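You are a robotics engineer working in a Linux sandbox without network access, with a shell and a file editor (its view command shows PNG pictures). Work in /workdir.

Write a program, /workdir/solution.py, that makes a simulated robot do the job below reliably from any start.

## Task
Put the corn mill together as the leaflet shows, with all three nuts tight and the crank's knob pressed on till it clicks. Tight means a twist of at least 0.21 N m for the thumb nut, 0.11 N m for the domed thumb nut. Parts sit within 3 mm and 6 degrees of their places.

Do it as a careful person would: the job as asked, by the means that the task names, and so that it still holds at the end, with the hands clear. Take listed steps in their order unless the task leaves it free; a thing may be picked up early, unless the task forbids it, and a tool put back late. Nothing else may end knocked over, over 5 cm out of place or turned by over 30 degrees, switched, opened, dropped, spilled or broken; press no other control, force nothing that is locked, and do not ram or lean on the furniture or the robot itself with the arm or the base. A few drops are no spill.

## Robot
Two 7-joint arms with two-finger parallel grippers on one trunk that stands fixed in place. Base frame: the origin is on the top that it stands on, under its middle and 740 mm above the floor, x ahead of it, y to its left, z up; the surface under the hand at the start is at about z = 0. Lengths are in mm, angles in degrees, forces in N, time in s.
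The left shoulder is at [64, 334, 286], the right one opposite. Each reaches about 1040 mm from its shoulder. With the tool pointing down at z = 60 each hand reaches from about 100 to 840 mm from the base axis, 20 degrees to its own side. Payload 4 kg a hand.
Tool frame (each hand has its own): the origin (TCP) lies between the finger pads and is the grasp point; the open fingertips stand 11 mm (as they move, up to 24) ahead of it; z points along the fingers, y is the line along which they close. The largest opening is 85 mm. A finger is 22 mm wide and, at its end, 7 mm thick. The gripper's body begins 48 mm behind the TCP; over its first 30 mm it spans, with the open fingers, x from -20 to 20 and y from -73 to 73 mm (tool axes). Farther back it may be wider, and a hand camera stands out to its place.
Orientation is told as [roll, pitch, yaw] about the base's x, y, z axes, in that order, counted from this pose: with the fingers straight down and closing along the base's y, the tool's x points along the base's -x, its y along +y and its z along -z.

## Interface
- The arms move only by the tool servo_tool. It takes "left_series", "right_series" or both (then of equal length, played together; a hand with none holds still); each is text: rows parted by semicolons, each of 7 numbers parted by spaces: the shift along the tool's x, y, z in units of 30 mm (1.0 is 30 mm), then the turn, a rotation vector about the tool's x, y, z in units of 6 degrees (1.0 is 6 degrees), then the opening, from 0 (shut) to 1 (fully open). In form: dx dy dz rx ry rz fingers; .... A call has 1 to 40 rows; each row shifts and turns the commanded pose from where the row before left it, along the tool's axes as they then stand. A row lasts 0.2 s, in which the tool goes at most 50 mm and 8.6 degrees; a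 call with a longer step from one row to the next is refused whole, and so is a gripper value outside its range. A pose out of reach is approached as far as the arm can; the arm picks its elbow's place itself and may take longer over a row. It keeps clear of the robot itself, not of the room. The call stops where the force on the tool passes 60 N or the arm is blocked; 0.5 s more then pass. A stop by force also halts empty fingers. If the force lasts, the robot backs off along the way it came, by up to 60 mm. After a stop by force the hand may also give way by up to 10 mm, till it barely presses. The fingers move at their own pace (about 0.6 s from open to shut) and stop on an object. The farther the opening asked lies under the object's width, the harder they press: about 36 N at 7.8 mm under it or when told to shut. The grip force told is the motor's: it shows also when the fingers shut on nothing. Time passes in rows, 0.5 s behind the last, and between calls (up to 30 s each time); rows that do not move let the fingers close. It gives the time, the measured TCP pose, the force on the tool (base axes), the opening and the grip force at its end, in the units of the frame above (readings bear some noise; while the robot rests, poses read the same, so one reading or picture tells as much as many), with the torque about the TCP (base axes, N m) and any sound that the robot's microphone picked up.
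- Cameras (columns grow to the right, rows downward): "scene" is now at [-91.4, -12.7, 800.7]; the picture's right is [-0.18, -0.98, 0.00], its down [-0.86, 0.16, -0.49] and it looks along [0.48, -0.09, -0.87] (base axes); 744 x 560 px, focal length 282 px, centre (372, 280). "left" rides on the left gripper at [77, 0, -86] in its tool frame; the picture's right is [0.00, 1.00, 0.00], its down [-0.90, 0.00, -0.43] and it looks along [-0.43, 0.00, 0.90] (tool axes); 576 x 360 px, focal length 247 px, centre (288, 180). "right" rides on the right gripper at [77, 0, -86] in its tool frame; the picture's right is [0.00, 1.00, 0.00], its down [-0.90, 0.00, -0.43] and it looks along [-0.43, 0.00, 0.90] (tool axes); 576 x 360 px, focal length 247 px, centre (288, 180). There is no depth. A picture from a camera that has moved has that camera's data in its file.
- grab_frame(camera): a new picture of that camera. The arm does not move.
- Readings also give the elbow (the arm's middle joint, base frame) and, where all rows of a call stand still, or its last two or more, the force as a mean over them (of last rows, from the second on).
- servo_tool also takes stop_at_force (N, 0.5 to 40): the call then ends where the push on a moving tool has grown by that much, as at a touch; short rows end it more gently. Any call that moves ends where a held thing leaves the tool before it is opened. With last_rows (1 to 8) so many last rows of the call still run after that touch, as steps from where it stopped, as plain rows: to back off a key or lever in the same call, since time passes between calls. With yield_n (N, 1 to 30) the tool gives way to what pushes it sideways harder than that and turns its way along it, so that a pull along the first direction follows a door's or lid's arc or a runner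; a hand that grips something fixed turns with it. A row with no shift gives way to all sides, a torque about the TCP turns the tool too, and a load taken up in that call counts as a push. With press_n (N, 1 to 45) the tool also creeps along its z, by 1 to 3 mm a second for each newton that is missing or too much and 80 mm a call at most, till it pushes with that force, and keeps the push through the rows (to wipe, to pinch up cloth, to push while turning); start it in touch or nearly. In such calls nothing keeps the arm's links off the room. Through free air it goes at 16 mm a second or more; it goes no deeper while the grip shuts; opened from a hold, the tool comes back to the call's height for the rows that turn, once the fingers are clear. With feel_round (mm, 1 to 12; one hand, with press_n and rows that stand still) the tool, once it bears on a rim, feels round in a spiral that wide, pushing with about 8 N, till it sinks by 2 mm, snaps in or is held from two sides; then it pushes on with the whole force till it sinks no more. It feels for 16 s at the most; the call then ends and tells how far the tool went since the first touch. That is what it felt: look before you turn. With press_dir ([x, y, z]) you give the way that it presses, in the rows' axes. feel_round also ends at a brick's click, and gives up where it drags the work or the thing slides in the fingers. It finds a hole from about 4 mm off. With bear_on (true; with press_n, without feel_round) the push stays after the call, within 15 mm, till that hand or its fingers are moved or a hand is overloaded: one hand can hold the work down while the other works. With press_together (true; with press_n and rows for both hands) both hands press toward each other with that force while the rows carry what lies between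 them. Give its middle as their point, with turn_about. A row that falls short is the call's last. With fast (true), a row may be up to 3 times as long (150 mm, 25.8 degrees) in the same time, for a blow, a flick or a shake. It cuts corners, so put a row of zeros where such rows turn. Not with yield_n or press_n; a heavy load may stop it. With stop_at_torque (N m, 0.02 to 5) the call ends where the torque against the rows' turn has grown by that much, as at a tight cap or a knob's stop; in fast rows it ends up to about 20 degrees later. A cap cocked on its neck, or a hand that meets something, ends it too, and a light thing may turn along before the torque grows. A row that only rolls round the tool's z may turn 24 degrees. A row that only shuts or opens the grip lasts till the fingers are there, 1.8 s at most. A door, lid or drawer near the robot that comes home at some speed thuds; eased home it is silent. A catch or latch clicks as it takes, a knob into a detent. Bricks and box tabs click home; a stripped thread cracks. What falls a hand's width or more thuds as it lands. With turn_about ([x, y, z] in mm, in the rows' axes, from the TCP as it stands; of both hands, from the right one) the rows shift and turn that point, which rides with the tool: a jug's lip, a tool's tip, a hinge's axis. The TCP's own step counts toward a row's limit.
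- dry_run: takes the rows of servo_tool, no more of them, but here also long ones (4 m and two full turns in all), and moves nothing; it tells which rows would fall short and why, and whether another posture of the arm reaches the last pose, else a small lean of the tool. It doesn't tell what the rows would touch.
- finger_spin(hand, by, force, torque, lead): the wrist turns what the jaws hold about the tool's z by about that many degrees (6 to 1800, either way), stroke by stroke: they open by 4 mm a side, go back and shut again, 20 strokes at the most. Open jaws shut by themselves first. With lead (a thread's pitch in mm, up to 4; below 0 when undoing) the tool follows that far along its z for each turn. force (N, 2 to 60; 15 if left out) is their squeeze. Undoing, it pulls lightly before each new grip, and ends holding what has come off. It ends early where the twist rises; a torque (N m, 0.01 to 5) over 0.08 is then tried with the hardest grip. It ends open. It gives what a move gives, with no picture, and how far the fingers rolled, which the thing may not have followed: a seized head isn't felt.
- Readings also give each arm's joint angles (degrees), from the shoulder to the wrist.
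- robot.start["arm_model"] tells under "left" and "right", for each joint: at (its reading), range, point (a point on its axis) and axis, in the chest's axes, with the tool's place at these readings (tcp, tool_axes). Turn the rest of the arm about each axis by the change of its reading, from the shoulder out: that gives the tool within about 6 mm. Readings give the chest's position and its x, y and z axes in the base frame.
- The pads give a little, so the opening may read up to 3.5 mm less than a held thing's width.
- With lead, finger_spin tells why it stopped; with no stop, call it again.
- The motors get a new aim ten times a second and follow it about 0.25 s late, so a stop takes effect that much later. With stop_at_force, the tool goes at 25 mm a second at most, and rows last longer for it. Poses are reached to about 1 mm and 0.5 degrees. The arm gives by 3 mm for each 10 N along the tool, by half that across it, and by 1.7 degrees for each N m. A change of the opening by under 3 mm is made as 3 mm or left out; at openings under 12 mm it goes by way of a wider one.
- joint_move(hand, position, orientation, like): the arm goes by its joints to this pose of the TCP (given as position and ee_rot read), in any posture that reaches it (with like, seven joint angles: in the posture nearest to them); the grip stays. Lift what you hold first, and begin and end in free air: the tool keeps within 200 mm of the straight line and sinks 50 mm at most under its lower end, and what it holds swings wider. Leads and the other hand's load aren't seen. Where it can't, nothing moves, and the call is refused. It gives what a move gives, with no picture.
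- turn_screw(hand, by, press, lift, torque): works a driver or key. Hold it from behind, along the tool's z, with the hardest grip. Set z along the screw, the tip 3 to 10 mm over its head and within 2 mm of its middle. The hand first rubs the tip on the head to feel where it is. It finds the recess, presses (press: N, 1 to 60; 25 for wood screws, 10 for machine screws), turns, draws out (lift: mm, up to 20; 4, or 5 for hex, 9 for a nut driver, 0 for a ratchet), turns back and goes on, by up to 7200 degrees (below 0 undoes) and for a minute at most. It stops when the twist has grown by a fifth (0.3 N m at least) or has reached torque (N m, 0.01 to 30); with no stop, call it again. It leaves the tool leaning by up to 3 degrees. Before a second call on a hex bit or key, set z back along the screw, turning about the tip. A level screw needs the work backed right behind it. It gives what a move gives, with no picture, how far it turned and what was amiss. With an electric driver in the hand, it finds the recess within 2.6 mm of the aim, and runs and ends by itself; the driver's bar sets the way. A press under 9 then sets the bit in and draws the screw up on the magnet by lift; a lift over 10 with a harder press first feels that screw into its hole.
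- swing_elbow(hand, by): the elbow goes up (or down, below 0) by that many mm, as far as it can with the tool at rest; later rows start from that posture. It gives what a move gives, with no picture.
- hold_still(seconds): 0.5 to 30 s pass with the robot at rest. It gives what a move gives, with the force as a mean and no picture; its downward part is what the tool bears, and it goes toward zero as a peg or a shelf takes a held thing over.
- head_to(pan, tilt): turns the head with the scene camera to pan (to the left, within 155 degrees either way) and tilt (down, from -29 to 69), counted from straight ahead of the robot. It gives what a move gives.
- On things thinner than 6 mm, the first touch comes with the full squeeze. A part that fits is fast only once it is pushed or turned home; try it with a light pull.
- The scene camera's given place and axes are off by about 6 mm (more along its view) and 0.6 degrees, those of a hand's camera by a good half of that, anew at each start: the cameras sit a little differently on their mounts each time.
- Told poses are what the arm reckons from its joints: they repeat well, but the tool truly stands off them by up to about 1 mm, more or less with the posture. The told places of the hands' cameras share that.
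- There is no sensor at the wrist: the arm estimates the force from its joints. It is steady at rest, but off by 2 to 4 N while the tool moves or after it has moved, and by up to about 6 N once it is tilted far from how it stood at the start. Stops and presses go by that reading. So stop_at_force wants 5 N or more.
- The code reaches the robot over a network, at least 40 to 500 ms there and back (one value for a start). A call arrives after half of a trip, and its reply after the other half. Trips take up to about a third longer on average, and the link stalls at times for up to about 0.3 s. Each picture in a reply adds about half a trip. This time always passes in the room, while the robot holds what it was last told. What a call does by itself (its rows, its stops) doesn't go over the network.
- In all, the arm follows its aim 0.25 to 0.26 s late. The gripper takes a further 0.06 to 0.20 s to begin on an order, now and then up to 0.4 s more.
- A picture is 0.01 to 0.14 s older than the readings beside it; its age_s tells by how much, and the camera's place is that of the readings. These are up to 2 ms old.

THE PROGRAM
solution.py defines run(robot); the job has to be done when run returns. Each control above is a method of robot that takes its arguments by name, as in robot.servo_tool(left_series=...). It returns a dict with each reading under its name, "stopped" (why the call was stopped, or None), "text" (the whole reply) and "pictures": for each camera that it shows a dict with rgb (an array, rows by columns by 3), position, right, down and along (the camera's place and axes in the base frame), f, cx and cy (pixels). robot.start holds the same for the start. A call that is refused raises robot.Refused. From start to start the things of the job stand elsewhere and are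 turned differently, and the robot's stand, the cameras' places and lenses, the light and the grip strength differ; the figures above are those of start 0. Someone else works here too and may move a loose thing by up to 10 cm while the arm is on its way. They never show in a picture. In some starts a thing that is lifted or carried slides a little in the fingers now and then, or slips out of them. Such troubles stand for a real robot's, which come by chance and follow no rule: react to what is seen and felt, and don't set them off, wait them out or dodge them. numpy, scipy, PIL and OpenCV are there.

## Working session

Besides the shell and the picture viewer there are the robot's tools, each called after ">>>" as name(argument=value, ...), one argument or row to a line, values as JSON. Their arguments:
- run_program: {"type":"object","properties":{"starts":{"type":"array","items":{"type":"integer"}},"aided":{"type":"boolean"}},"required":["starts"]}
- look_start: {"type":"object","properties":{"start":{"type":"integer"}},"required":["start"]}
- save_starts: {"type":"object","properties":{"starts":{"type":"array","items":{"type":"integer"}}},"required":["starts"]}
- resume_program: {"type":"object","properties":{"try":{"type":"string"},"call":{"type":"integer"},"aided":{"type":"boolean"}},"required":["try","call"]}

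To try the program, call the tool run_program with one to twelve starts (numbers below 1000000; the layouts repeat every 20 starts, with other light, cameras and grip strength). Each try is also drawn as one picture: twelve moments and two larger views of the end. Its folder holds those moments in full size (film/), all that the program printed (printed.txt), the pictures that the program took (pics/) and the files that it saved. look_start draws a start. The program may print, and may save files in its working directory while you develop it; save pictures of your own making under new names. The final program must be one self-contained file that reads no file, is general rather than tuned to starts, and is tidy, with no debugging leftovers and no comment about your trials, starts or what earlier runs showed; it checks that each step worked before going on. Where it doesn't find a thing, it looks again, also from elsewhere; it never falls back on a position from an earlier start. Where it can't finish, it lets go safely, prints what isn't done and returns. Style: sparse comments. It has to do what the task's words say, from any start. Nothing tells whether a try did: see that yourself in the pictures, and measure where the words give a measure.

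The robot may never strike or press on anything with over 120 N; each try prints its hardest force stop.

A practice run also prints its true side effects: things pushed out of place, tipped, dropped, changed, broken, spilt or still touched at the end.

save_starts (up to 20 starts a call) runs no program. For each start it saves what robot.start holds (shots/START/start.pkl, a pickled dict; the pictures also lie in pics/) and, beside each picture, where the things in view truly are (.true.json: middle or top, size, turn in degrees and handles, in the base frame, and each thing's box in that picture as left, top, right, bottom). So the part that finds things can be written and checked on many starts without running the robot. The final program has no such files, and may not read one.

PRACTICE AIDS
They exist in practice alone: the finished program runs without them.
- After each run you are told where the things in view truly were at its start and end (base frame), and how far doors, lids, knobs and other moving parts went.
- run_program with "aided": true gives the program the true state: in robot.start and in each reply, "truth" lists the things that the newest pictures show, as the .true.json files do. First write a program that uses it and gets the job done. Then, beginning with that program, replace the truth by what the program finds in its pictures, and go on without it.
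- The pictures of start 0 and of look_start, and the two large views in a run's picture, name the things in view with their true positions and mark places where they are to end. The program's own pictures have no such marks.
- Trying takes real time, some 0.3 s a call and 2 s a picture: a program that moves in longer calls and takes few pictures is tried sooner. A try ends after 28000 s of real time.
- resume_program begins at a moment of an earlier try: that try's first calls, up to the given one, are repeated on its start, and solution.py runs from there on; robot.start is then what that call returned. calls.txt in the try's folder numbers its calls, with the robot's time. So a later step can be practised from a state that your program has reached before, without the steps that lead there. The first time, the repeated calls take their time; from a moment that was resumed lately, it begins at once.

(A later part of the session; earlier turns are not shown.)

```bash
cd /workdir && cat dev/dry.py && cat dev/build.py && cat dev/run_dev.py
```

```text
"""Runs the whole job on a kinematic stand-in with perfect vision: python dev/dry.py layouts..."""
exec(open('/workdir/dev/fake.py').read())
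import traceback
LAY=pickle.load(open('/workdir/dev/layouts.pkl','rb'))
OUT=[]
def note(*a):
    if a[0] in('set aside','TROUBLE','fork','crank yaw'): OUT.append('<%s>'%' '.join(str(np.round(x,1)) if not isinstance(x,str) else x for x in a))
    if a[0]=='reach for': OUT.append('%s:%s%d/%d'%(a[1][:5],a[2][0],a[3],a[4]))
def fit_in_hand(load,view): return .7
def fit_along(thing,view,others,place,values):
    if thing.model is DRAWER:
        thing.n=getattr(thing,'n',0)+1
        v=0 if thing.n%2==0 else -(thing.own[1,3]+21.3)
    else: v=0
    thing.own=place(v); return v,.7
Scout.confirm=lambda *a,**k:None
Scout.glance=lambda *a,**k:None
Room.look=lambda *a,**k:None
Scout.spot_crank_=Scout.spot_crank
def spot(self):
    case=self.room.the(CASE); seen=[]; Room.look=lambda *a:seen.append(1) or 1
    self.look_closely(apply(case.T, circle(PIN_X, 200, 30)[:, :3]), 240, 0, 180, 15); Room.look=lambda *a,**k:None
    if not seen: OUT.append('<NO VIEW>')
Scout.spot_crank=spot
class Dry(Sim):
    calls=0; travel=0; width=0
    def joint_move(self,hand,position,orientation,like):
        self.calls+=1; self.travel+=np.abs(np.array(like)-self.now[hand+'_joint angles']).max(); return Sim.joint_move(self,hand,position,orientation,like)
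    def servo_tool(self,**k):
        if 'press_n' in k: return dict(self.reply(),heard='snap')
        r=Sim.servo_tool(self,**k)
        for n in('left','right'):
            if self.now[n+'_joint angles'] is None: raise RuntimeError('out of reach')
            if self.now[n+'_finger_gap']==0: self.now[n+'_finger_gap']=self.width.get(n,0)
        return self.reply()
    spins=0
    def finger_spin(self,**k):
        self.spins+=1; self.now[k['hand']+'_finger_gap']=38
        return dict(self.reply(),**{'fingers rolled':1080},stopped=None if self.spins%2 else 'torque asked for')
def make(s):
    sim=Dry(s); sim.width={}; job=Job(sim); room=job.room
    room.table=find_table(View(sim.start['pictures']['scene'])); room.floor=100.
    cells=apply(room.table,list(itertools.product(range(-385,386,22),range(-583,584,22),[10]))); job.scout.cells=cells[room.fixed_distance(cells)>10]
    for t in LAY[s]:
        m=globals()[NAMES[t['name']]]; T=true_pose(t)
        if m is SPINDLE: m,T=HOLDER,raised(T,-8)
        th=next(x for x in room.inventory if x.model is m and x.lost); th.own,th.lost=T,False
    lf=room.the(LEAFLET); lf.own=find_leaflet(View(sim.start['pictures']['scene']),room); lf.lost=False
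    reach=job.reach_for
    def reach_for(thing,plan): sim.width[plan.arm.name]=plan.grip.width; reach(thing,plan)
    job.reach_for=reach_for
    hold,feel,pin=job.hold_crank,job.feel_top,job.find_pin
    def hold_crank(fork,h): sim.width[fork.arm.name]=22; hold(fork,h)
    def find_pin(*a):
        with contextlib.suppress(Trouble): pin(*a)
    job.hold_crank,job.feel_top,job.find_pin,job.scout.surveyed=hold_crank,lambda *a:feel(*a)*0,find_pin,True
    return sim,job
if __name__=='__main__':
  for s in map(int,sys.argv[1:]):
    sim,job=make(s); OUT.clear(); t0=time.time()
    miss=[t.name for t in job.room.inventory if t.lost]
    job.scout.catch_up=lambda n:None
    try:
        for a in job.arms: a.park()
        for step in STEPS:
            if step.model.name in miss: continue
            if not job.do(step): OUT.append('FAILED'); break
        job.leave()
    except Exception: OUT.append(traceback.format_exc()[-900:])
    print(s,miss,'%.0fs'%(time.time()-t0),sim.calls,int(sim.travel),' '.join(OUT),flush=True)
"""build.py runner last [run step]"""
import sys,glob,pickle,base64,zlib,numpy as np
s=''.join(open(f).read() for f in sorted(glob.glob('/workdir/src/*.py')))+open('/workdir/dev/harness.py').read()
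s+='LAST = %s\n'%sys.argv[2]
if len(sys.argv)>3:
    d=pickle.load(open(f'/workdir/runs/{sys.argv[3]}/log.pkl','rb'))
    st=dict([x for x in d['states'] if x['step']==int(sys.argv[4])][-1]); st['start']={k:v for k,v in d['start'].items() if k not in('truth','text')}
    st['start']['pictures']={k:dict(p,rgb=p['rgb'] if k=='scene' else p['rgb']*0) for k,p in st['start']['pictures'].items()}
    s+='import zlib\nSTATE = pickle.loads(zlib.decompress(base64.b64decode(%r)))\nBASE = STATE["call"]\n'%base64.b64encode(zlib.compress(pickle.dumps(st)))
    print('resume at call',st['call'],glob.glob(f'/workdir/runs/{sys.argv[3]}*'))
else: s+='STATE, BASE = None, 0\n'
s+=open(f'/workdir/dev/run_{sys.argv[1]}.py').read()
open('/workdir/solution.py','w').write(s); compile(s,'s','exec')

def run(robot):
    first_ = STATE['start'] if STATE else robot.start
    tap, states = Tap(robot, first_), []
    def save(): pickle.dump(dict(start=first_, now=robot.start, states=states, state=STATE), open('log.pkl', 'wb'))
    try:
        job = Job(tap); JOB.append(job)
        if STATE: restore(job, STATE, robot.start); job.scout.surveyed = True
        for i, step in enumerate(STEPS):
            if (STATE['step'] if STATE else 0) <= i and i in LAST:
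                job.arms[0].call('hold_still', seconds=0.5)
                states.append(state_of(job, i)); note('=== step', i); save()
                if not job.do(step): print('FAILED', i); note('FAILED', i); break
        job.arms[0].call('hold_still', seconds=0.5)
        states.append(state_of(job, max(LAST) + 1)); note('=== end')
        job.leave(); job.room.look(); print('end')
    except Exception:
        note(traceback.format_exc()[-1500:]); print(traceback.format_exc()[-150:])
    finally:
        save()
```

```bash
cd /workdir && export OMP_NUM_THREADS=1 OPENBLAS_NUM_THREADS=1 && (nohup python dev/dry.py 0 5 13 18 8 14 2 7 9 1 > /tmp/dryA.txt 2>&1 &) ; (nohup python dev/dry.py 8 14 3 4 6 10 11 12 15 16 17 19 > /tmp/dryB.txt 2>&1 &); cat src/a_geom.py src/b_solid.py src/c_models.py
```

```text
"""Puts the corn mill together, step by step as its leaflet shows."""
import contextlib
import functools
import itertools
import math

import cv2
import numpy as np
from scipy.spatial.transform import Rotation

X, Y, Z = np.eye(3)
FINGERS_DOWN = np.diag([-1.0, 1.0, -1.0])
FULL_GAP = 85.3


class Trouble(Exception):
    """A step did not work out."""


class NoWay(Trouble):
    """An arm cannot get somewhere; nothing has been touched."""


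class NoPlan(Trouble):
    """No arm and no grip will do."""


# ---------------------------------------------------------------- geometry

def first(pair):
    return pair[0]


def unit(v):
    return v / np.maximum(np.linalg.norm(v, axis=-1, keepdims=True), 1e-9)


def wrap(angle, period=360.0):
    return (angle + period / 2) % period - period / 2


def shift(x=0.0, y=0.0, z=0.0):
    T = np.eye(4)
    T[:3, 3] = x, y, z
    return T


def turn(axis, degrees):
    T = np.eye(4)
    T[:3, :3] = Rotation.from_rotvec(np.asarray(axis) * degrees, degrees=True).as_matrix()
    return T


def pose(R, p):
    T = np.eye(4)
    T[:3, :3], T[:3, 3] = R, p
    return T


def inverse(T):
    return pose(T[:3, :3].T, -T[:3, :3].T @ T[:3, 3])


def apply(T, points):
    return np.asarray(points) @ T[:3, :3].T + T[:3, 3]


def raised(T, by):
    return shift(z=by) @ T


def heading(v):
    return math.degrees(math.atan2(v[1], v[0]))


def angle_between(a, b):
    return math.degrees(math.acos(np.clip(unit(a) @ unit(b), -1, 1)))


def rotvec(T):
    return Rotation.from_matrix(T[:3, :3]).as_rotvec(degrees=True)


def tool_pose(p, yaw, tilt=0.0):
    """Fingers down at p; yaw 0 has the camera on the -x side, and a positive tilt lowers the camera."""
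    return shift(*p) @ turn(Z, yaw) @ turn(Y, -tilt) @ pose(FINGERS_DOWN, np.zeros(3))


def between(A, B, step, degrees):
    """Poses on the straight way from A to B, without A."""
    d, r = B[:3, 3] - A[:3, 3], rotvec(inverse(A) @ B)
    n = max(1, math.ceil(np.linalg.norm(d) / step), math.ceil(np.linalg.norm(r) / degrees))
    return [shift(*(d * k / n)) @ A @ turn(r, k / n) for k in range(1, n + 1)]


# ---------------------------------------------------------------- solids
# An edge is a set of rows (point, tangent).

def segment(a, b, step):
    n = max(1, round(np.linalg.norm(b - a) / step))
    return np.hstack([a + np.outer((np.arange(n) + 0.5) / n, b - a), np.tile(unit(b - a), (n, 1))])


def circle(radius, z, step):
    a = np.linspace(0, 2 * np.pi, max(6, round(2 * np.pi * radius / step)), endpoint=False)
    return np.stack([radius * np.cos(a), radius * np.sin(a), z + 0 * a, -np.sin(a), np.cos(a), 0 * a], 1)


def moved(T, edges):
    return np.hstack([apply(T, edges[:, :3]), edges[:, 3:] @ T[:3, :3].T])


class Box:
    def __init__(self, xs, ys, zs, look=None, T=np.eye(4)):
        spans = np.array([xs, ys, zs], float)
        self.T, self.half = T @ shift(*spans.mean(1)), np.abs(spans[:, 1] - spans[:, 0]) / 2
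        self.back, self.look = inverse(self.T), look

    def distance(self, points):
        d = np.abs(apply(self.back, points)) - self.half
        return np.linalg.norm(np.maximum(d, 0), axis=-1) + np.minimum(d.max(-1), 0)

    def edges(self, eye, step):
        corners = np.array(list(itertools.product((-1, 1), repeat=3)))
        return moved(self.T, np.vstack([segment(a * self.half, b * self.half, step)
                                        for a, b in itertools.combinations(corners, 2) if np.sum(a != b) == 1]))

    def skin(self, step):
        ticks = [np.linspace(-h, h, max(3, math.ceil(2 * h / step) + 1)) for h in self.half]
        points = np.stack(np.meshgrid(*ticks), -1).reshape(-1, 3)
        return apply(self.T, points[np.any(np.abs(points) == self.half, 1)])


class Lathe:
    """A body of revolution about z; its section is given counterclockwise as (radius, height)."""
    STEP, PAD = 0.25, 12.0

    def __init__(self, section, look=None, T=np.eye(4)):
        self.section, self.look, self.T, self.back = np.array(section, float), look, T, inverse(T)
        self.sides = list(zip(self.section, np.roll(self.section, -1, 0)))
        self.low = np.array([0.0, self.section[:, 1].min() - self.PAD])
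        self.high = self.section.max(0) + self.PAD

    def field(self):
        ticks = [np.arange(a, b + self.STEP, self.STEP) for a, b in zip(self.low, self.high)]
        grid = np.stack(np.meshgrid(*ticks, indexing='ij'), -1)
        nearest, inside = np.full(grid.shape[:2], np.inf), np.zeros(grid.shape[:2], bool)
        for a, b in self.sides:
            if a[0] == b[0] == 0:
                continue
            t = np.clip((grid - a) @ (b - a) / ((b - a) @ (b - a)), 0, 1)
            nearest = np.minimum(nearest, np.linalg.norm(grid - a - t[..., None] * (b - a), axis=-1))
            if a[1] != b[1]:
                crossing = a[0] + (grid[..., 1] - a[1]) * (b[0] - a[0]) / (b[1] - a[1])
                inside ^= ((a[1] > grid[..., 1]) != (b[1] > grid[..., 1])) & (grid[..., 0] < crossing)
        return np.where(inside, -nearest, nearest)

    def distance(self, points):
        p = apply(self.back, points)
        rz = np.stack([np.hypot(p[..., 0], p[..., 1]), p[..., 2]], -1)
        near = np.clip(rz, self.low, self.high)
        i = np.rint((near - self.low) / self.STEP).astype(int)
        return self.field[i[..., 0], i[..., 1]] + np.linalg.norm(rz - near, axis=-1) * 0.9

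    def edges(self, eye, step):
        """Sharp rims, and the outline as seen from the eye."""
        eye = apply(self.back, eye)
        off, azimuth = math.hypot(*eye[:2]), math.atan2(eye[1], eye[0])
        normals = [unit(np.array([b[1] - a[1], a[0] - b[0]])) for a, b in self.sides]
        found = []
        for (a, b), n, before in zip(self.sides, normals, np.roll(normals, 1, 0)):
            if a[0] > 0:
                rim = circle(a[0], a[1], step)
                to_eye = np.stack([rim[:, :2] @ eye[:2] / a[0] - a[0], eye[2] - rim[:, 2]], 1)
                found.append(rim[(n @ before < 0.65) | ((to_eye @ n > 0) != (to_eye @ before > 0))])
            level = n[0] * a[0] - n[1] * (eye[2] - a[1])
            if n[0] > 0 and abs(level) < n[0] * off:
                for angle in azimuth + np.array([-1, 1]) * math.acos(level / (n[0] * off)):
                    ends = [np.array([r * math.cos(angle), r * math.sin(angle), z]) for r, z in (a, b)]
                    found.append(segment(*ends, step))
        return moved(self.T, np.vstack(found))

    def skin(self, step):
        rings = [circle(r, z, step)[:, :3] for a, b in self.sides if a[0] + b[0] > 0
                 for r, z in np.linspace(a, b, math.ceil(np.linalg.norm(b - a) / step), endpoint=False) if r > 0]
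        return apply(self.T, np.vstack(rings))


def tube(outer, inner, low, high, look=None, T=np.eye(4)):
    return Lathe([(inner, low), (outer, low), (outer, high), (inner, high)], look, T)


class Model:
    """A thing's shape. Holes are (x, y, z, radius) of rims on its top; period is its symmetry about z, 0 if round."""

    def __init__(self, name, *solids, holes=(), period=0):
        self.name, self.solids, self.holes, self.period = name, solids, holes, period
        self.look = solids[0].look

    def hull(self):
        points = np.vstack([solid.skin(7.0) for solid in self.solids])
        points = points[self.distance(points) > -0.3]
        return points[np.unique(np.rint(points / 5), axis=0, return_index=True)[1]]

    def middle(self):
        return (self.hull.min(0) + self.hull.max(0)) / 2 * ([1, 1, 1] if self.period else Z)

    def radius(self):
        return np.linalg.norm(self.hull - self.middle, axis=1).max()

    def distance(self, points):
        return functools.reduce(np.minimum, [solid.distance(points) for solid in self.solids])

    def edges(self, eye, step):
        edges = np.vstack([solid.edges(eye, step) for solid in self.solids if solid.look]
                          + [moved(shift(x, y), circle(r, z, step)) for x, y, z, r in self.holes])
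        return edges[self.distance(edges[:, :3]) > -0.3]

    def hides(self, points, eye, slack=0.3):
        """Which of the points it hides from the eye."""
        rays, length = unit(eye - points), np.linalg.norm(eye - points, axis=1)
        along = np.sum((self.middle - points) * rays, 1)
        room = self.radius ** 2 - np.sum((self.middle - points) ** 2, 1) + along ** 2
        half = np.sqrt(np.maximum(room, 0))
        t, end = np.maximum(along - half, 0.6), np.minimum(along + half, length)
        hidden, open_ = np.zeros(len(points), bool), np.flatnonzero(t < end)
        while len(open_):
            d = self.distance(points[open_] + rays[open_] * t[open_, None])
            hidden[open_] = d < -slack
            t[open_] += np.maximum(d + slack, 0.8 + 0.015 * t[open_])
            open_ = open_[~hidden[open_] & (t[open_] < end[open_])]
        return hidden


class Thing:
    """A thing in the room. It may ride on a base: another thing, or the arm that holds it."""

    def __init__(self, model, T, base=None, lost=False):
        self.model, self.name, self.own, self.base, self.lost = model, model.name, T, base, lost

    @property
    def root(self):
        return self.base.root if isinstance(self.base, Thing) else self

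    @property
    def T(self):
        return self.base.T @ self.own if self.base else self.own

    @T.setter
    def T(self, T):
        self.own = inverse(self.base.T) @ T if self.base else T

    @property
    def centre(self):
        return apply(self.T, self.model.middle)

    @property
    def hull(self):
        return apply(self.T, self.model.hull)

    def ride_on(self, base):
        T, self.base = self.T, base
        self.T = T

    def distance(self, points):
        return self.model.distance(apply(inverse(self.T), points))

    def hides(self, points, eye, slack=0.3):
        back = inverse(self.T)
        return self.model.hides(apply(back, points), apply(back, eye), slack)


# ---------------------------------------------------------------- the parts, each upright on z = 0
# Rims are drawn at the middle of their bevels.

POST_X, PIN_X = 88.0, 80.0
CASE = Model(
    'case',
    Box((-101.8, 101.8), (-59.8, 59.8), (51.8, 73.6), 'brown'), Box((-107.6, 107.6), (-67.6, 67.6), (0.5, 6.5), 'grey'),
    Box((-101.8, -41), (-59.8, 59.8), (6.5, 51.8), 'brown'), Box((41, 101.8), (-59.8, 59.8), (6.5, 51.8), 'brown'),
    Box((-41, 41), (-59.8, 59.8), (6.5, 11.8), 'brown'), Box((-41, 41), (50, 59.8), (11.8, 51.8), 'brown'),
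    tube(34, 28.5, 73.6, 80.7, 'grey'), tube(10, 5.1, 73.6, 79.8, 'brass'),
    *[tube(3.9, 0, 73.6, 176, 'grey', shift(x)) for x in (-POST_X, POST_X)], period=360)
DRAWER = Model(
    'drawer',
    Box((-45.6, 45.6), (-46.3, -38.7), (0.5, 43.4), 'wood'), Box((-35.2, 35.2), (-38.7, 60.6), (0.2, 4.6), 'wood'),
    Box((-40, -35.2), (-38.7, 64), (0.2, 36.2), 'wood'), Box((35.2, 40), (-38.7, 64), (0.2, 36.2), 'wood'),
    Box((-35.2, 35.2), (60.6, 65.4), (0.2, 34.3), 'wood'),
    tube(8.7, 0, 53, 64.7, 'brass', shift(z=23.5) @ turn(X, 90)), period=360)
RING_BURR = Model('ring burr', Lathe([(23.3, 0.5), (27.7, 0.5), (27.7, 24.8), (26.8, 25.7), (23.3, 25.7)], 'grey'))
HOLDER = Model('spindle holder', Box((-26.9, 26.9), (-26.9, 26.9), (0.3, 27.6), 'wood'), period=90)
SPINDLE = Model(
    'spindle', Lathe([(0, 0.3), (4.9, 0.3), (4.9, 20), (8.9, 20), (8.9, 22.7), (4.9, 22.7), (4.9, 129.8), (3.3, 129.8),
                      (3.3, 141), (2.7, 141), (2.7, 151.5), (0, 151.5)], 'grey'), period=90)
CONE_BURR = Model('cone burr', Lathe([(5.6, 0.5), (18.7, 0.5), (18.7, 3.3), (10.4, 20), (10.4, 31.8), (5.6, 31.8)], 'grey'))
HOPPER = Model('hopper', Lathe([(28.5, 0.5), (33, 0.5), (33, 10.8), (52.8, 39.6), (52.8, 55.8), (49.8, 55.8), (49.8, 42),
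                                (24.4, 10.4), (24.4, 7), (28.5, 7)], 'red'))
SLEEVE = Model('sleeve', tube(9.9, 4.8, 0.5, 76, 'grey'))
BRIDGE = Model('bridge', Box((-104.7, 104.7), (-15.8, 15.8), (0.5, 11.6), 'grey'),
               holes=[(-POST_X, 0, 11.6, 5.2), (0, 0, 11.6, 10.1), (POST_X, 0, 11.6, 5.2)], period=180)
BUSH = Model('bush', Lathe([(5.4, 0.5), (8.9, 0.5), (8.9, 12.4), (13.4, 12.4), (13.4, 23.2), (5.4, 23.2)], 'brass'))
THUMB_NUT = Model('thumb nut', Lathe([(4.5, 0.5), (9.3, 0.5), (9.3, 3.5), (14.6, 3.5), (14.6, 14.3), (4.5, 14.3)], 'brass'))
SETTING_RING = Model('setting ring', tube(16.8, 5, 0.5, 15.2, 'cream'))
CRANK = Model('crank', tube(11.9, 0, 0.5, 11.3, 'grey'), tube(10.9, 0, 0.5, 11.3, 'grey', shift(PIN_X)),
              Box((9.5, PIN_X - 8.3), (-6.7, 6.7), (0.5, 11), 'grey'), tube(3.9, 0, 11.3, 31.5, 'grey', shift(PIN_X)),
              Box((-3.5, 3.5), (-3.5, 3.5), (11.2, 11.3), 'grey'), period=360)
DOMED_NUT = Model('domed nut', Lathe([(0, 0.5), (12.4, 0.5), (12.4, 9.8), (11, 13.5), (8.2, 16.7), (4, 18.6), (0, 19)],
                                     'grey'))
KNOB = Model('knob', Lathe([(4.5, 0), (12.3, 0), (12.8, 21.6), (16.1, 28.2), (16.1, 37.4), (13.4, 41.1), (5.4, 44.8),
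                            (0, 44.8), (0, 21), (4.5, 21)], 'wood'))
LEANING = shift(y=-96) @ turn(X, -27)
LEAFLET = Model('leaflet', Box((-210, 210), (0, 3), (0, 297), 'grey', LEANING),
                Box((-207, 207), (3, 140), (3, 294), None, LEANING), period=360)

MAST = Model('mast', tube(50, 0, 0, 90), Box((-115, 68), (-28, 28), (85, 110)),
             tube(24, 0, 0, 690, T=shift(z=100) @ turn(Y, -14.2)), Box((-200, -112), (-65, 65), (745, 880)))
PEDESTAL = tube(50, 0, 0, 290)
SHOULDER = Lathe([(0, 0), (62, 0), (62, 210), (85, 230), (85, 420), (0, 420)])
COARSE_HAND = np.array([[0, 0, -10, 60], [0, 0, -70, 80], [20, 0, -140, 80]], float)
```

```bash
cd /workdir && cat src/d_kin.py src/e_motion.py
```

```text
# ---------------------------------------------------------------- the arm's shape

def fingertip(gap):
    """How far the fingertips stand ahead of the TCP at this opening."""
    return math.sqrt(57.5 ** 2 - (gap / 2 - 5.7) ** 2) - 33.0


def beads(a, b, radius, count):
    return [[*p, radius] for p in np.linspace(a, b, count)]


def hand_spheres(gap):
    """The gripper as spheres (x, y, z, radius) in the tool frame."""
    y, tip, share = gap / 2, fingertip(gap), gap / FULL_GAP
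    spheres = []
    for s in (-1, 1):
        for x in (-7.5, 0, 7.5):
            spheres += beads((x, s * (y + 3.7), tip - 3.7), (x, s * (y + 3.7), tip - 34), 3.9, 6)
            spheres += beads((x, s * (y + 10), tip - 10), (x, s * (y + 10), tip - 34), 4.5, 4)
        for x in (-9, 9):
            spheres += beads((x, s * (y + 20), tip - 47), (x, s * (55 + 9 * share), -63 - 22 * share), 10, 6)
            spheres += beads((x, s * (y + 9), tip - 43), (x, s * 13, -76), 10, 5)
        spheres += [[0, s * 28, -78, 22], [77, s * 8, -95, 20]]
        spheres += beads((60, s * 10, -165), (60, s * 32, -165), 24, 2)
    spheres += [[0, 0, -68, 21], [50, 0, -112, 10]] + beads((0, 0, -118), (0, 0, -178), 43, 3)
    return np.array(spheres)


class Chain:
    """Kinematics of one arm, from the model that the robot tells."""
    LINKS = ((1, 2, 2, 62), (2, 3, 3, 58), (3, 3, 1, 68), (3, 4, 4, 52), (4, 5, 2, 50), (5, 6, 3, 48))

    def __init__(self, model, chest):
        self.zero, self.limits = np.array(model['at']), np.array(model['range'])
        self.points, self.axes = np.array(model['point']) + chest, unit(np.array(model['axis']))
        self.cross = [np.cross(a, -np.eye(3)) for a in self.axes]
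        self.tool = pose(Rotation.from_matrix(np.array(model['tool_axes']).T).as_matrix(),
                         np.array(model['tcp']) + chest)
        T, points, axes = self.forward(np.zeros(7))
        self.shoulder = np.array([*points[0, :2], points[1, 2]])
        self.upper, self.fore, self.hand = np.diff([points[1, 2], points[3, 2], points[5, 2], T[2, 3]])
        self.signs = np.sign(axes.sum(1))

    def forward(self, q):
        """Tool pose, joint points and joint axes, for one posture or a stack of them."""
        a = np.radians(np.asarray(q) - self.zero)[..., None, None]
        R, t = np.eye(3), np.zeros(3)
        points, axes = np.empty((2, *a.shape[:-2], 3))
        for i, K in enumerate(self.cross):
            points[..., i, :], axes[..., i, :] = R @ self.points[i] + t, R @ self.axes[i]
            R = R @ (np.eye(3) + np.sin(a[..., i, :, :]) * K + (1 - np.cos(a[..., i, :, :])) * (K @ K))
            t = points[..., i, :] - R @ self.points[i]
        T = np.zeros((*a.shape[:-3], 4, 4))
        T[..., :3, :3], T[..., :3, 3], T[..., 3, 3] = R @ self.tool[:3, :3], R @ self.tool[:3, 3] + t, 1
        return T, points, axes

    def refine(self, T, q):
        """The posture near q that reaches T with the third joint unchanged."""
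        q, free = np.array(q, float), [0, 1, 3, 4, 5, 6]
        for _ in range(20):
            now, points, axes = self.forward(q)
            error = np.r_[T[:3, 3] - now[:3, 3], 300 * np.radians(rotvec(T @ inverse(now)))]
            if np.linalg.norm(error) < 0.3:
                return q
            J = np.vstack([np.cross(axes, now[:3, 3] - points).T, 300 * axes.T])[:, free]
            step = np.degrees(np.linalg.solve(J.T @ J + 25 * np.eye(6), J.T @ error))
            q[free] += step * min(1, 25 / np.abs(step).max())
        return None

    def posture(self, T):
        """The elbow-up posture for a tool pose, or None."""
        reach = T[:3, 3] - self.hand * T[:3, 2] - self.shoulder
        d, u, f = np.linalg.norm(reach), self.upper, self.fore
        if not 240 < d < u + f - 2:
            return None
        bend = math.degrees(math.acos((d * d - u * u - f * f) / (2 * u * f)))
        lean = angle_between(reach, Z) - math.degrees(math.acos((u * u + d * d - f * f) / (2 * u * d)))
        q = np.array([heading(reach), lean, 0, bend, 0, 0, 0]) * self.signs
        W = self.forward(q)[0][:3, :3].T @ T[:3, :3]
        q[4:] = np.array([heading(-W[:, 2]), angle_between(W[:, 2], Z), -heading(W[2])]) * self.signs[4:]
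        q = self.refine(T, q)
        if q is not None and abs(q[6]) > self.limits[6, 1] - 15:  # the elbow swings out to relieve the wrist
            swung = [self.refine(T, q + [0, 0, by, 0, 0, 0, 0]) for by in (-20, 20)]
            q = max([q] + [other for other in swung if other is not None], key=self.slack)
        return q if q is not None and self.slack(q) > 0 else None

    def slack(self, q):
        """Degrees left to the nearest joint limit, less a reserve."""
        return np.minimum(q - self.limits[:, 0], self.limits[:, 1] - q).min() - 2.0

    def spheres(self, qs, hand):
        """Centres (postures, spheres, 3) and radii of the links, then of the given tool-frame spheres."""
        T, points, _ = self.forward(np.atleast_2d(qs))
        centres, radii = [], []
        for a, b, count, radius in self.LINKS:
            for t in np.arange(count) / count:
                centres.append(points[:, a] * (1 - t) + points[:, b] * t)
                radii.append(radius)
        in_hand = np.einsum('nij,sj->nsi', T[:, :3, :3], hand[:, :3]) + T[:, None, :3, 3]
        return np.concatenate([np.stack(centres, 1), in_hand], 1), np.r_[radii, hand[:, 3]]


# ---------------------------------------------------------------- room and motion

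def load_spheres(model, in_hand):
    return np.c_[apply(in_hand, model.hull), np.full(len(model.hull), 1.5)]


def gaps(some, others):
    """The least gap between two sets of spheres (centres by posture, radii), for each posture."""
    (a, ra), (b, rb) = some, others
    return (np.linalg.norm(a[:, :, None] - b[:, None], axis=-1) - ra[:, None] - rb).min((1, 2))


class Room:
    """The table with its two walls, and everything that stands on it."""
    HALF = np.array([400.0, 600.0])

    def __init__(self):
        self.table, self.inventory, self.arms, self.mast, self.sounds = None, [], [], Thing(MAST, np.eye(4)), ''
        self.errand = None  # the arm that set out last, and where to
        self.floor = 290.0  # the arms travel above this, as things not yet found may be that tall

    @property
    def things(self):
        """The things whose places are known."""
        return [thing for thing in self.inventory if not thing.root.lost]

    @property
    def loose(self):
        return [thing for thing in self.things if thing.base is None and thing.model not in (CASE, HOLDER, LEAFLET)]

    def the(self, model):
        return next(thing for thing in self.inventory if thing.model is model)

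    def wall_distance(self, points):
        p = apply(inverse(self.table), points)
        return np.minimum(self.HALF[0] - p[..., 0], self.HALF[1] + p[..., 1])

    def edge_distance(self, points):
        return (self.HALF - np.abs(apply(inverse(self.table), points)[..., :2])).min(-1)

    def fixed_distance(self, points):
        """Distance to the mast and to the arms' pedestals."""
        d = MAST.distance(points)
        for arm in self.arms:
            d = np.minimum(d, PEDESTAL.distance(points - arm.foot))
        return d

    def look(self, arm=None):
        """A new picture from that arm's camera, or from the head's."""
        name = arm.name if arm else 'scene'
        picture = self.arms[0].robot.grab_frame(camera=name)['pictures'][name]
        return self.view(picture, arm)

    def view(self, picture, arm=None):
        view = View(picture)
        if arm:
            view.tool, view.T = arm.T, arm.T @ arm.camera
        parts = [a.chain.spheres(a.q, hand_spheres(a.gap)) for a in self.arms]
        centres, radii = np.vstack([c[0] for c, _ in parts]), np.concatenate([r for _, r in parts]) + 1.2
        ahead = np.linalg.norm(centres - view.eye, axis=1) > radii + 20
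        view.arm, view.spheres = arm, (centres[ahead], radii[ahead])
        return view

    def clearance(self, arm, qs, hand, ignore=(), other=True):
        """Free space round the hand at each posture. The links and the robot itself get extra room."""
        centres, radii = arm.chain.spheres(qs, hand)
        links = len(radii) - len(hand)
        radii[:links] += 5
        d = np.minimum.reduce([self.wall_distance(centres) - 10, self.fixed_distance(centres) - 12,
                               SHOULDER.distance(centres - arm.twin.foot)])
        d[:, :3] = np.inf
        d[:, 3:links] = np.minimum(d[:, 3:links], centres[:, 3:links, 2])
        for thing in self.things:
            if thing not in ignore and thing is not arm.load:
                near = np.linalg.norm(centres - thing.centre, axis=-1) < thing.model.radius + radii + 60
                if near.any():
                    d[near] = np.minimum(d[near], thing.distance(centres[near]))
        free = np.minimum((d - radii).min(1), gaps((centres[:, links:], radii[links:]), (centres[:, :5], radii[:5] - 8)))
        if other:
            free = np.minimum(free, gaps((centres, radii + 10), arm.twin.body(arm.twin.q)))
        return np.minimum(free, 60.0)


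class Arm:
    PARK = np.array([0.0, -22.0, 0.0, 100.0, 0.0, 102.0, 0.0])
    HIGH = (5, 85), (-5, 95), (15, 60), (-22, 100), (-10, 80)

    def __init__(self, robot, name, room):
        self.robot, self.name, self.room = robot, name, room
        self.chain = Chain(robot.start['arm_model'][name], np.array(robot.start['chest position']))
        self.foot = self.chain.shoulder * [1, 1, 0]
        self.load, self.grip, self.opening, self.busy, self.setbacks = None, None, 1.0, False, []
        self.read(robot.start)
        self.aim, self.lens = self.T, View(robot.start['pictures'][name])
        self.camera = inverse(self.T) @ self.lens.T
        room.arms.append(self)

    @property
    def twin(self):
        return self.room.arms[self is self.room.arms[0]]

    def read(self, reply):
        def get(key):
            return np.array(reply[f'{self.name}_{key}'], float)
        self.reply = reply
        R = Rotation.from_euler('xyz', get('ee_rot'), degrees=True).as_matrix() @ FINGERS_DOWN
        self.T, self.q, self.gap = pose(R, get('position')), get('joint angles'), float(get('finger_gap'))
        self.force, self.torque = get('contact_force'), get('wrist_torque')  # dev
        self.squeeze = float(get('finger_force'))

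    def call(self, tool, **arguments):
        try:
            reply = getattr(self.robot, tool)(**arguments)
        except self.robot.Refused as refusal:
            self.take_in(self.robot.hold_still(seconds=0.5))
            self.aim = self.T
            raise NoWay(f'the {self.name} arm refuses: {refusal}') from refusal
        return self.take_in(reply)

    def take_in(self, reply):
        self.room.sounds += str(reply.get('heard', ''))
        for arm in self.room.arms:
            arm.read(reply)
        for arm in self.room.arms:
            if arm.load and (arm.gap < arm.grip.width - 3.5 or arm is self and 'left the tool' in (reply['stopped'] or '')):
                thing, arm.load, arm.aim = arm.load, None, arm.T
                thing.ride_on(None)
                thing.lost = True
                raise Trouble(f'the {thing.name} slipped out of the fingers')
        return reply

    def reluctance(self, tool):
        """What counts against a tool pose after setbacks thereabouts; too many bar it."""
        cost = sum(2 + 2 * (np.linalg.norm(rotvec(inverse(T) @ tool)) < 20) for T in self.setbacks
                   if np.linalg.norm((T - tool)[:2, 3]) < 60)
        return cost if cost < 16 else np.inf

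    def spheres(self):
        hand = hand_spheres(self.gap)
        if self.load is None:
            return hand
        return np.vstack([hand, load_spheres(self.load.model, self.load.own)])

    def body(self, qs, hand=None):
        """The arm's moving parts and its load, as the other arm has to reckon with them."""
        if hand is None:
            hand = hand_spheres(self.gap)[::2] if self.busy else COARSE_HAND
        if self.load:
            hand = np.vstack([hand, [*apply(self.load.own, self.load.model.middle), self.load.model.radius]])
        centres, radii = self.chain.spheres(qs, hand)
        return centres[:, 1:], radii[1:]

    def rows(self, poses):
        rows, last = [], self.aim
        for T in poses:
            step = inverse(last) @ T
            rows.append(' '.join(f'{v:.5f}' for v in [*step[:3, 3] / 30, *rotvec(step) / 6, self.opening]))
            last = T
        return '; '.join(rows)

    def play(self, poses, **options):
        """Runs the tool through the poses; tells why it stopped, or None."""
        for i in range(0, len(poses), 40):
            chunk = poses[i:i + 40]
            reply = self.call('servo_tool', **{f'{self.name}_series': self.rows(chunk)}, **options)
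            self.aim = chunk[-1]
            if reply['stopped'] or 'press_n' in options:
                self.aim = self.T
            if reply['stopped']:
                return reply['stopped']
        return None

    def line(self, *goals, step=40.0, degrees=8.0, **options):
        poses = [self.aim]
        for goal in goals:
            poses += between(poses[-1], goal, step, degrees)
        return self.play(poses[1:], **options)

    def go(self, *goals, **options):
        """As line, where nothing should be in the way."""
        stopped = self.line(*goals, **options)
        if stopped:
            raise Trouble(f'the {self.name} arm was stopped: {stopped}')

    def press(self, force, poses, **options):
        """Runs through the poses while pushing down."""
        self.play(poses, press_n=force, press_dir=(-self.T[2, :3]).tolist(), **options)

    def fingers(self, gap):
        self.opening = float(np.clip(gap / FULL_GAP, 0, 1))
        return self.play([self.aim])

    def joint_way_is_free(self, a, b, hand, margin):
        n = 2 + int(np.abs(b - a).max() / 3)
        qs = np.linspace(a, b, n)
        centres, radii = self.chain.spheres(qs[[0, -1]], hand)
        floor = min(self.room.floor, (centres[..., 2] - radii)[:, 3:].min() - 3)
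        centres, radii = self.chain.spheres(qs, hand)
        if (centres[..., 2] - radii)[:, 3:].min() < floor:
            return False
        free = self.room.clearance(self, qs, hand)
        ramp = np.abs(qs - a).max(1) * 0.7, np.abs(qs - b).max(1) * 0.7
        return bool(np.all(free >= np.minimum(margin, np.minimum(free[0] + ramp[0], free[-1] + ramp[1]) - 1)))

    def joint_way(self, goal, margin=20.0):
        """Postures that lead to the goal without touching anything, or None."""
        hand = self.spheres()

        def free(a, b):
            return self.joint_way_is_free(a, b, hand, margin)
        if free(self.q, goal):
            return [goal]
        vias = [np.array([self.q[0] + share * (goal[0] - self.q[0]), lean, 0, bend, 0, 180 - lean - bend, q7])
                for share in (0.0, 0.5, 1.0) for lean, bend in self.HIGH for q7 in {self.q[6], goal[6]}]
        vias = [v for v, room in zip(vias, self.room.clearance(self, np.array(vias), hand))
                if room > margin and self.chain.slack(v) > 0]
        outs, ins = [v for v in vias if free(self.q, v)], [v for v in vias if free(v, goal)]
        ways = [[a, goal] if a is b else [a, b, goal] for a in outs for b in ins]
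        ways.sort(key=lambda way: np.abs(np.diff([self.q, *way], axis=0)).max(1).sum() + 30 * len(way))
        return next((w for w in ways if len(w) == 2 or free(w[0], w[1])), None) or self.sampled_way(goal, free, margin)

    def sampled_way(self, goal, free, margin):
        """Grows a tree of free steps from either end till the two meet."""
        random, hand = np.random.default_rng(0), self.spheres()
        trees = [[[self.q]], [[goal]]]
        spread = np.array([50, 40, 0, 40, 30, 30, 50])
        low, high = np.minimum(self.q, goal) - spread, np.maximum(self.q, goal) + spread
        low[1] = max(low[1], -25)
        for k in range(600):
            target = np.clip(random.uniform(low, high), *(self.chain.limits + [8, -8]).T)
            branch = min(trees[k % 2], key=lambda way: np.abs(way[-1] - target).max())
            q = branch[-1] + (target - branch[-1]) * min(1, 35 / np.abs(target - branch[-1]).max())
            centres, radii = self.chain.spheres(q, hand)
            if (centres[0, :, 2] - radii).min() < 150 or self.chain.forward(q)[0][2, 2] > -0.3:
                continue
            if self.room.clearance(self, q, hand)[0] < margin or not free(branch[-1], q):
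                continue
            trees[k % 2].append(branch + [q])
            other = min(trees[1 - k % 2], key=lambda way: np.abs(way[-1] - q).max())
            if free(q, other[-1]):
                rest, way = (branch + [q] + other[::-1])[::1 - 2 * (k % 2)], [self.q]
                while len(rest) > 1:
                    rest = rest[next(i for i in range(len(rest) - 1, 0, -1) if i == 1 or free(rest[0], rest[i])):]
                    way.append(rest[0])
                return way[1:]
        return None

    def joint_step(self, q, T=None, depth=0):
        T = self.chain.forward(q)[0] if T is None else T
        angles = Rotation.from_matrix(T[:3, :3] @ FINGERS_DOWN).as_euler('xyz', degrees=True)
        try:
            reply = self.call('joint_move', hand=self.name, position=T[:3, 3].tolist(), orientation=angles.tolist(),
                              like=q.tolist())
        except NoWay:
            if depth == 2:
                raise
            self.joint_step((self.q + q) / 2, None, depth + 1)
            return self.joint_step(q, T, depth + 1)
        self.aim = self.T if reply['stopped'] else T
        return reply['stopped']

    def follow(self, way, T=None):
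        for via in way:
            stopped = self.joint_step(via, T if via is way[-1] else None)
            if stopped:
                raise Trouble(f'the {self.name} arm was stopped: {stopped}')
            if np.abs(self.q - via).max() > 25 and via is not way[-1]:
                raise NoWay(f'the {self.name} arm took another posture')

    def park(self, *twin_bodies):
        """Draws the arm in, turned so that it leaves room for the other arm in these postures."""
        goals = [np.r_[swing, self.PARK[1:6], np.clip(self.q[6], -120, 120)] for swing in range(-150, 151, 30)]

        def cost(goal):
            return sum(max(100 - gaps(body, self.body(goal)).min(), 0) for body in twin_bodies) + abs(goal[0]) / 10
        for goal in sorted(goals, key=cost):
            if np.abs(goal - self.q)[:6].max() < 12:
                return
            way = self.joint_way(goal) if self.room.clearance(self, goal, self.spheres())[0] > 25 else None
            if way:
                return self.follow(way)

    def travel(self, T, then=()):
        """Takes the tool to T through free air. The other arm leaves room, also for the tool poses that follow."""
        self.room.errand, qs = (self, T), [self.chain.posture(P) for P in (T, *then)]
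        if qs[0] is None:
            raise NoWay(f'the {self.name} arm does not reach there')
        twin, ends = self.twin, np.array([q for q in qs if q is not None])
        needed = self.body(np.vstack([np.linspace(self.q, qs[0], 8)[1:], ends]))
        if not twin.busy and gaps(needed, twin.body(twin.q)).min() < 60:
            twin.park(needed, self.body(ends))
        way = gaps(self.body(ends, hand_spheres(self.gap)), twin.body(twin.q)).min() > 5 and self.joint_way(qs[0])
        if not way:
            raise NoWay(f'the {self.name} arm has no free way')
        self.follow(way, T)
```

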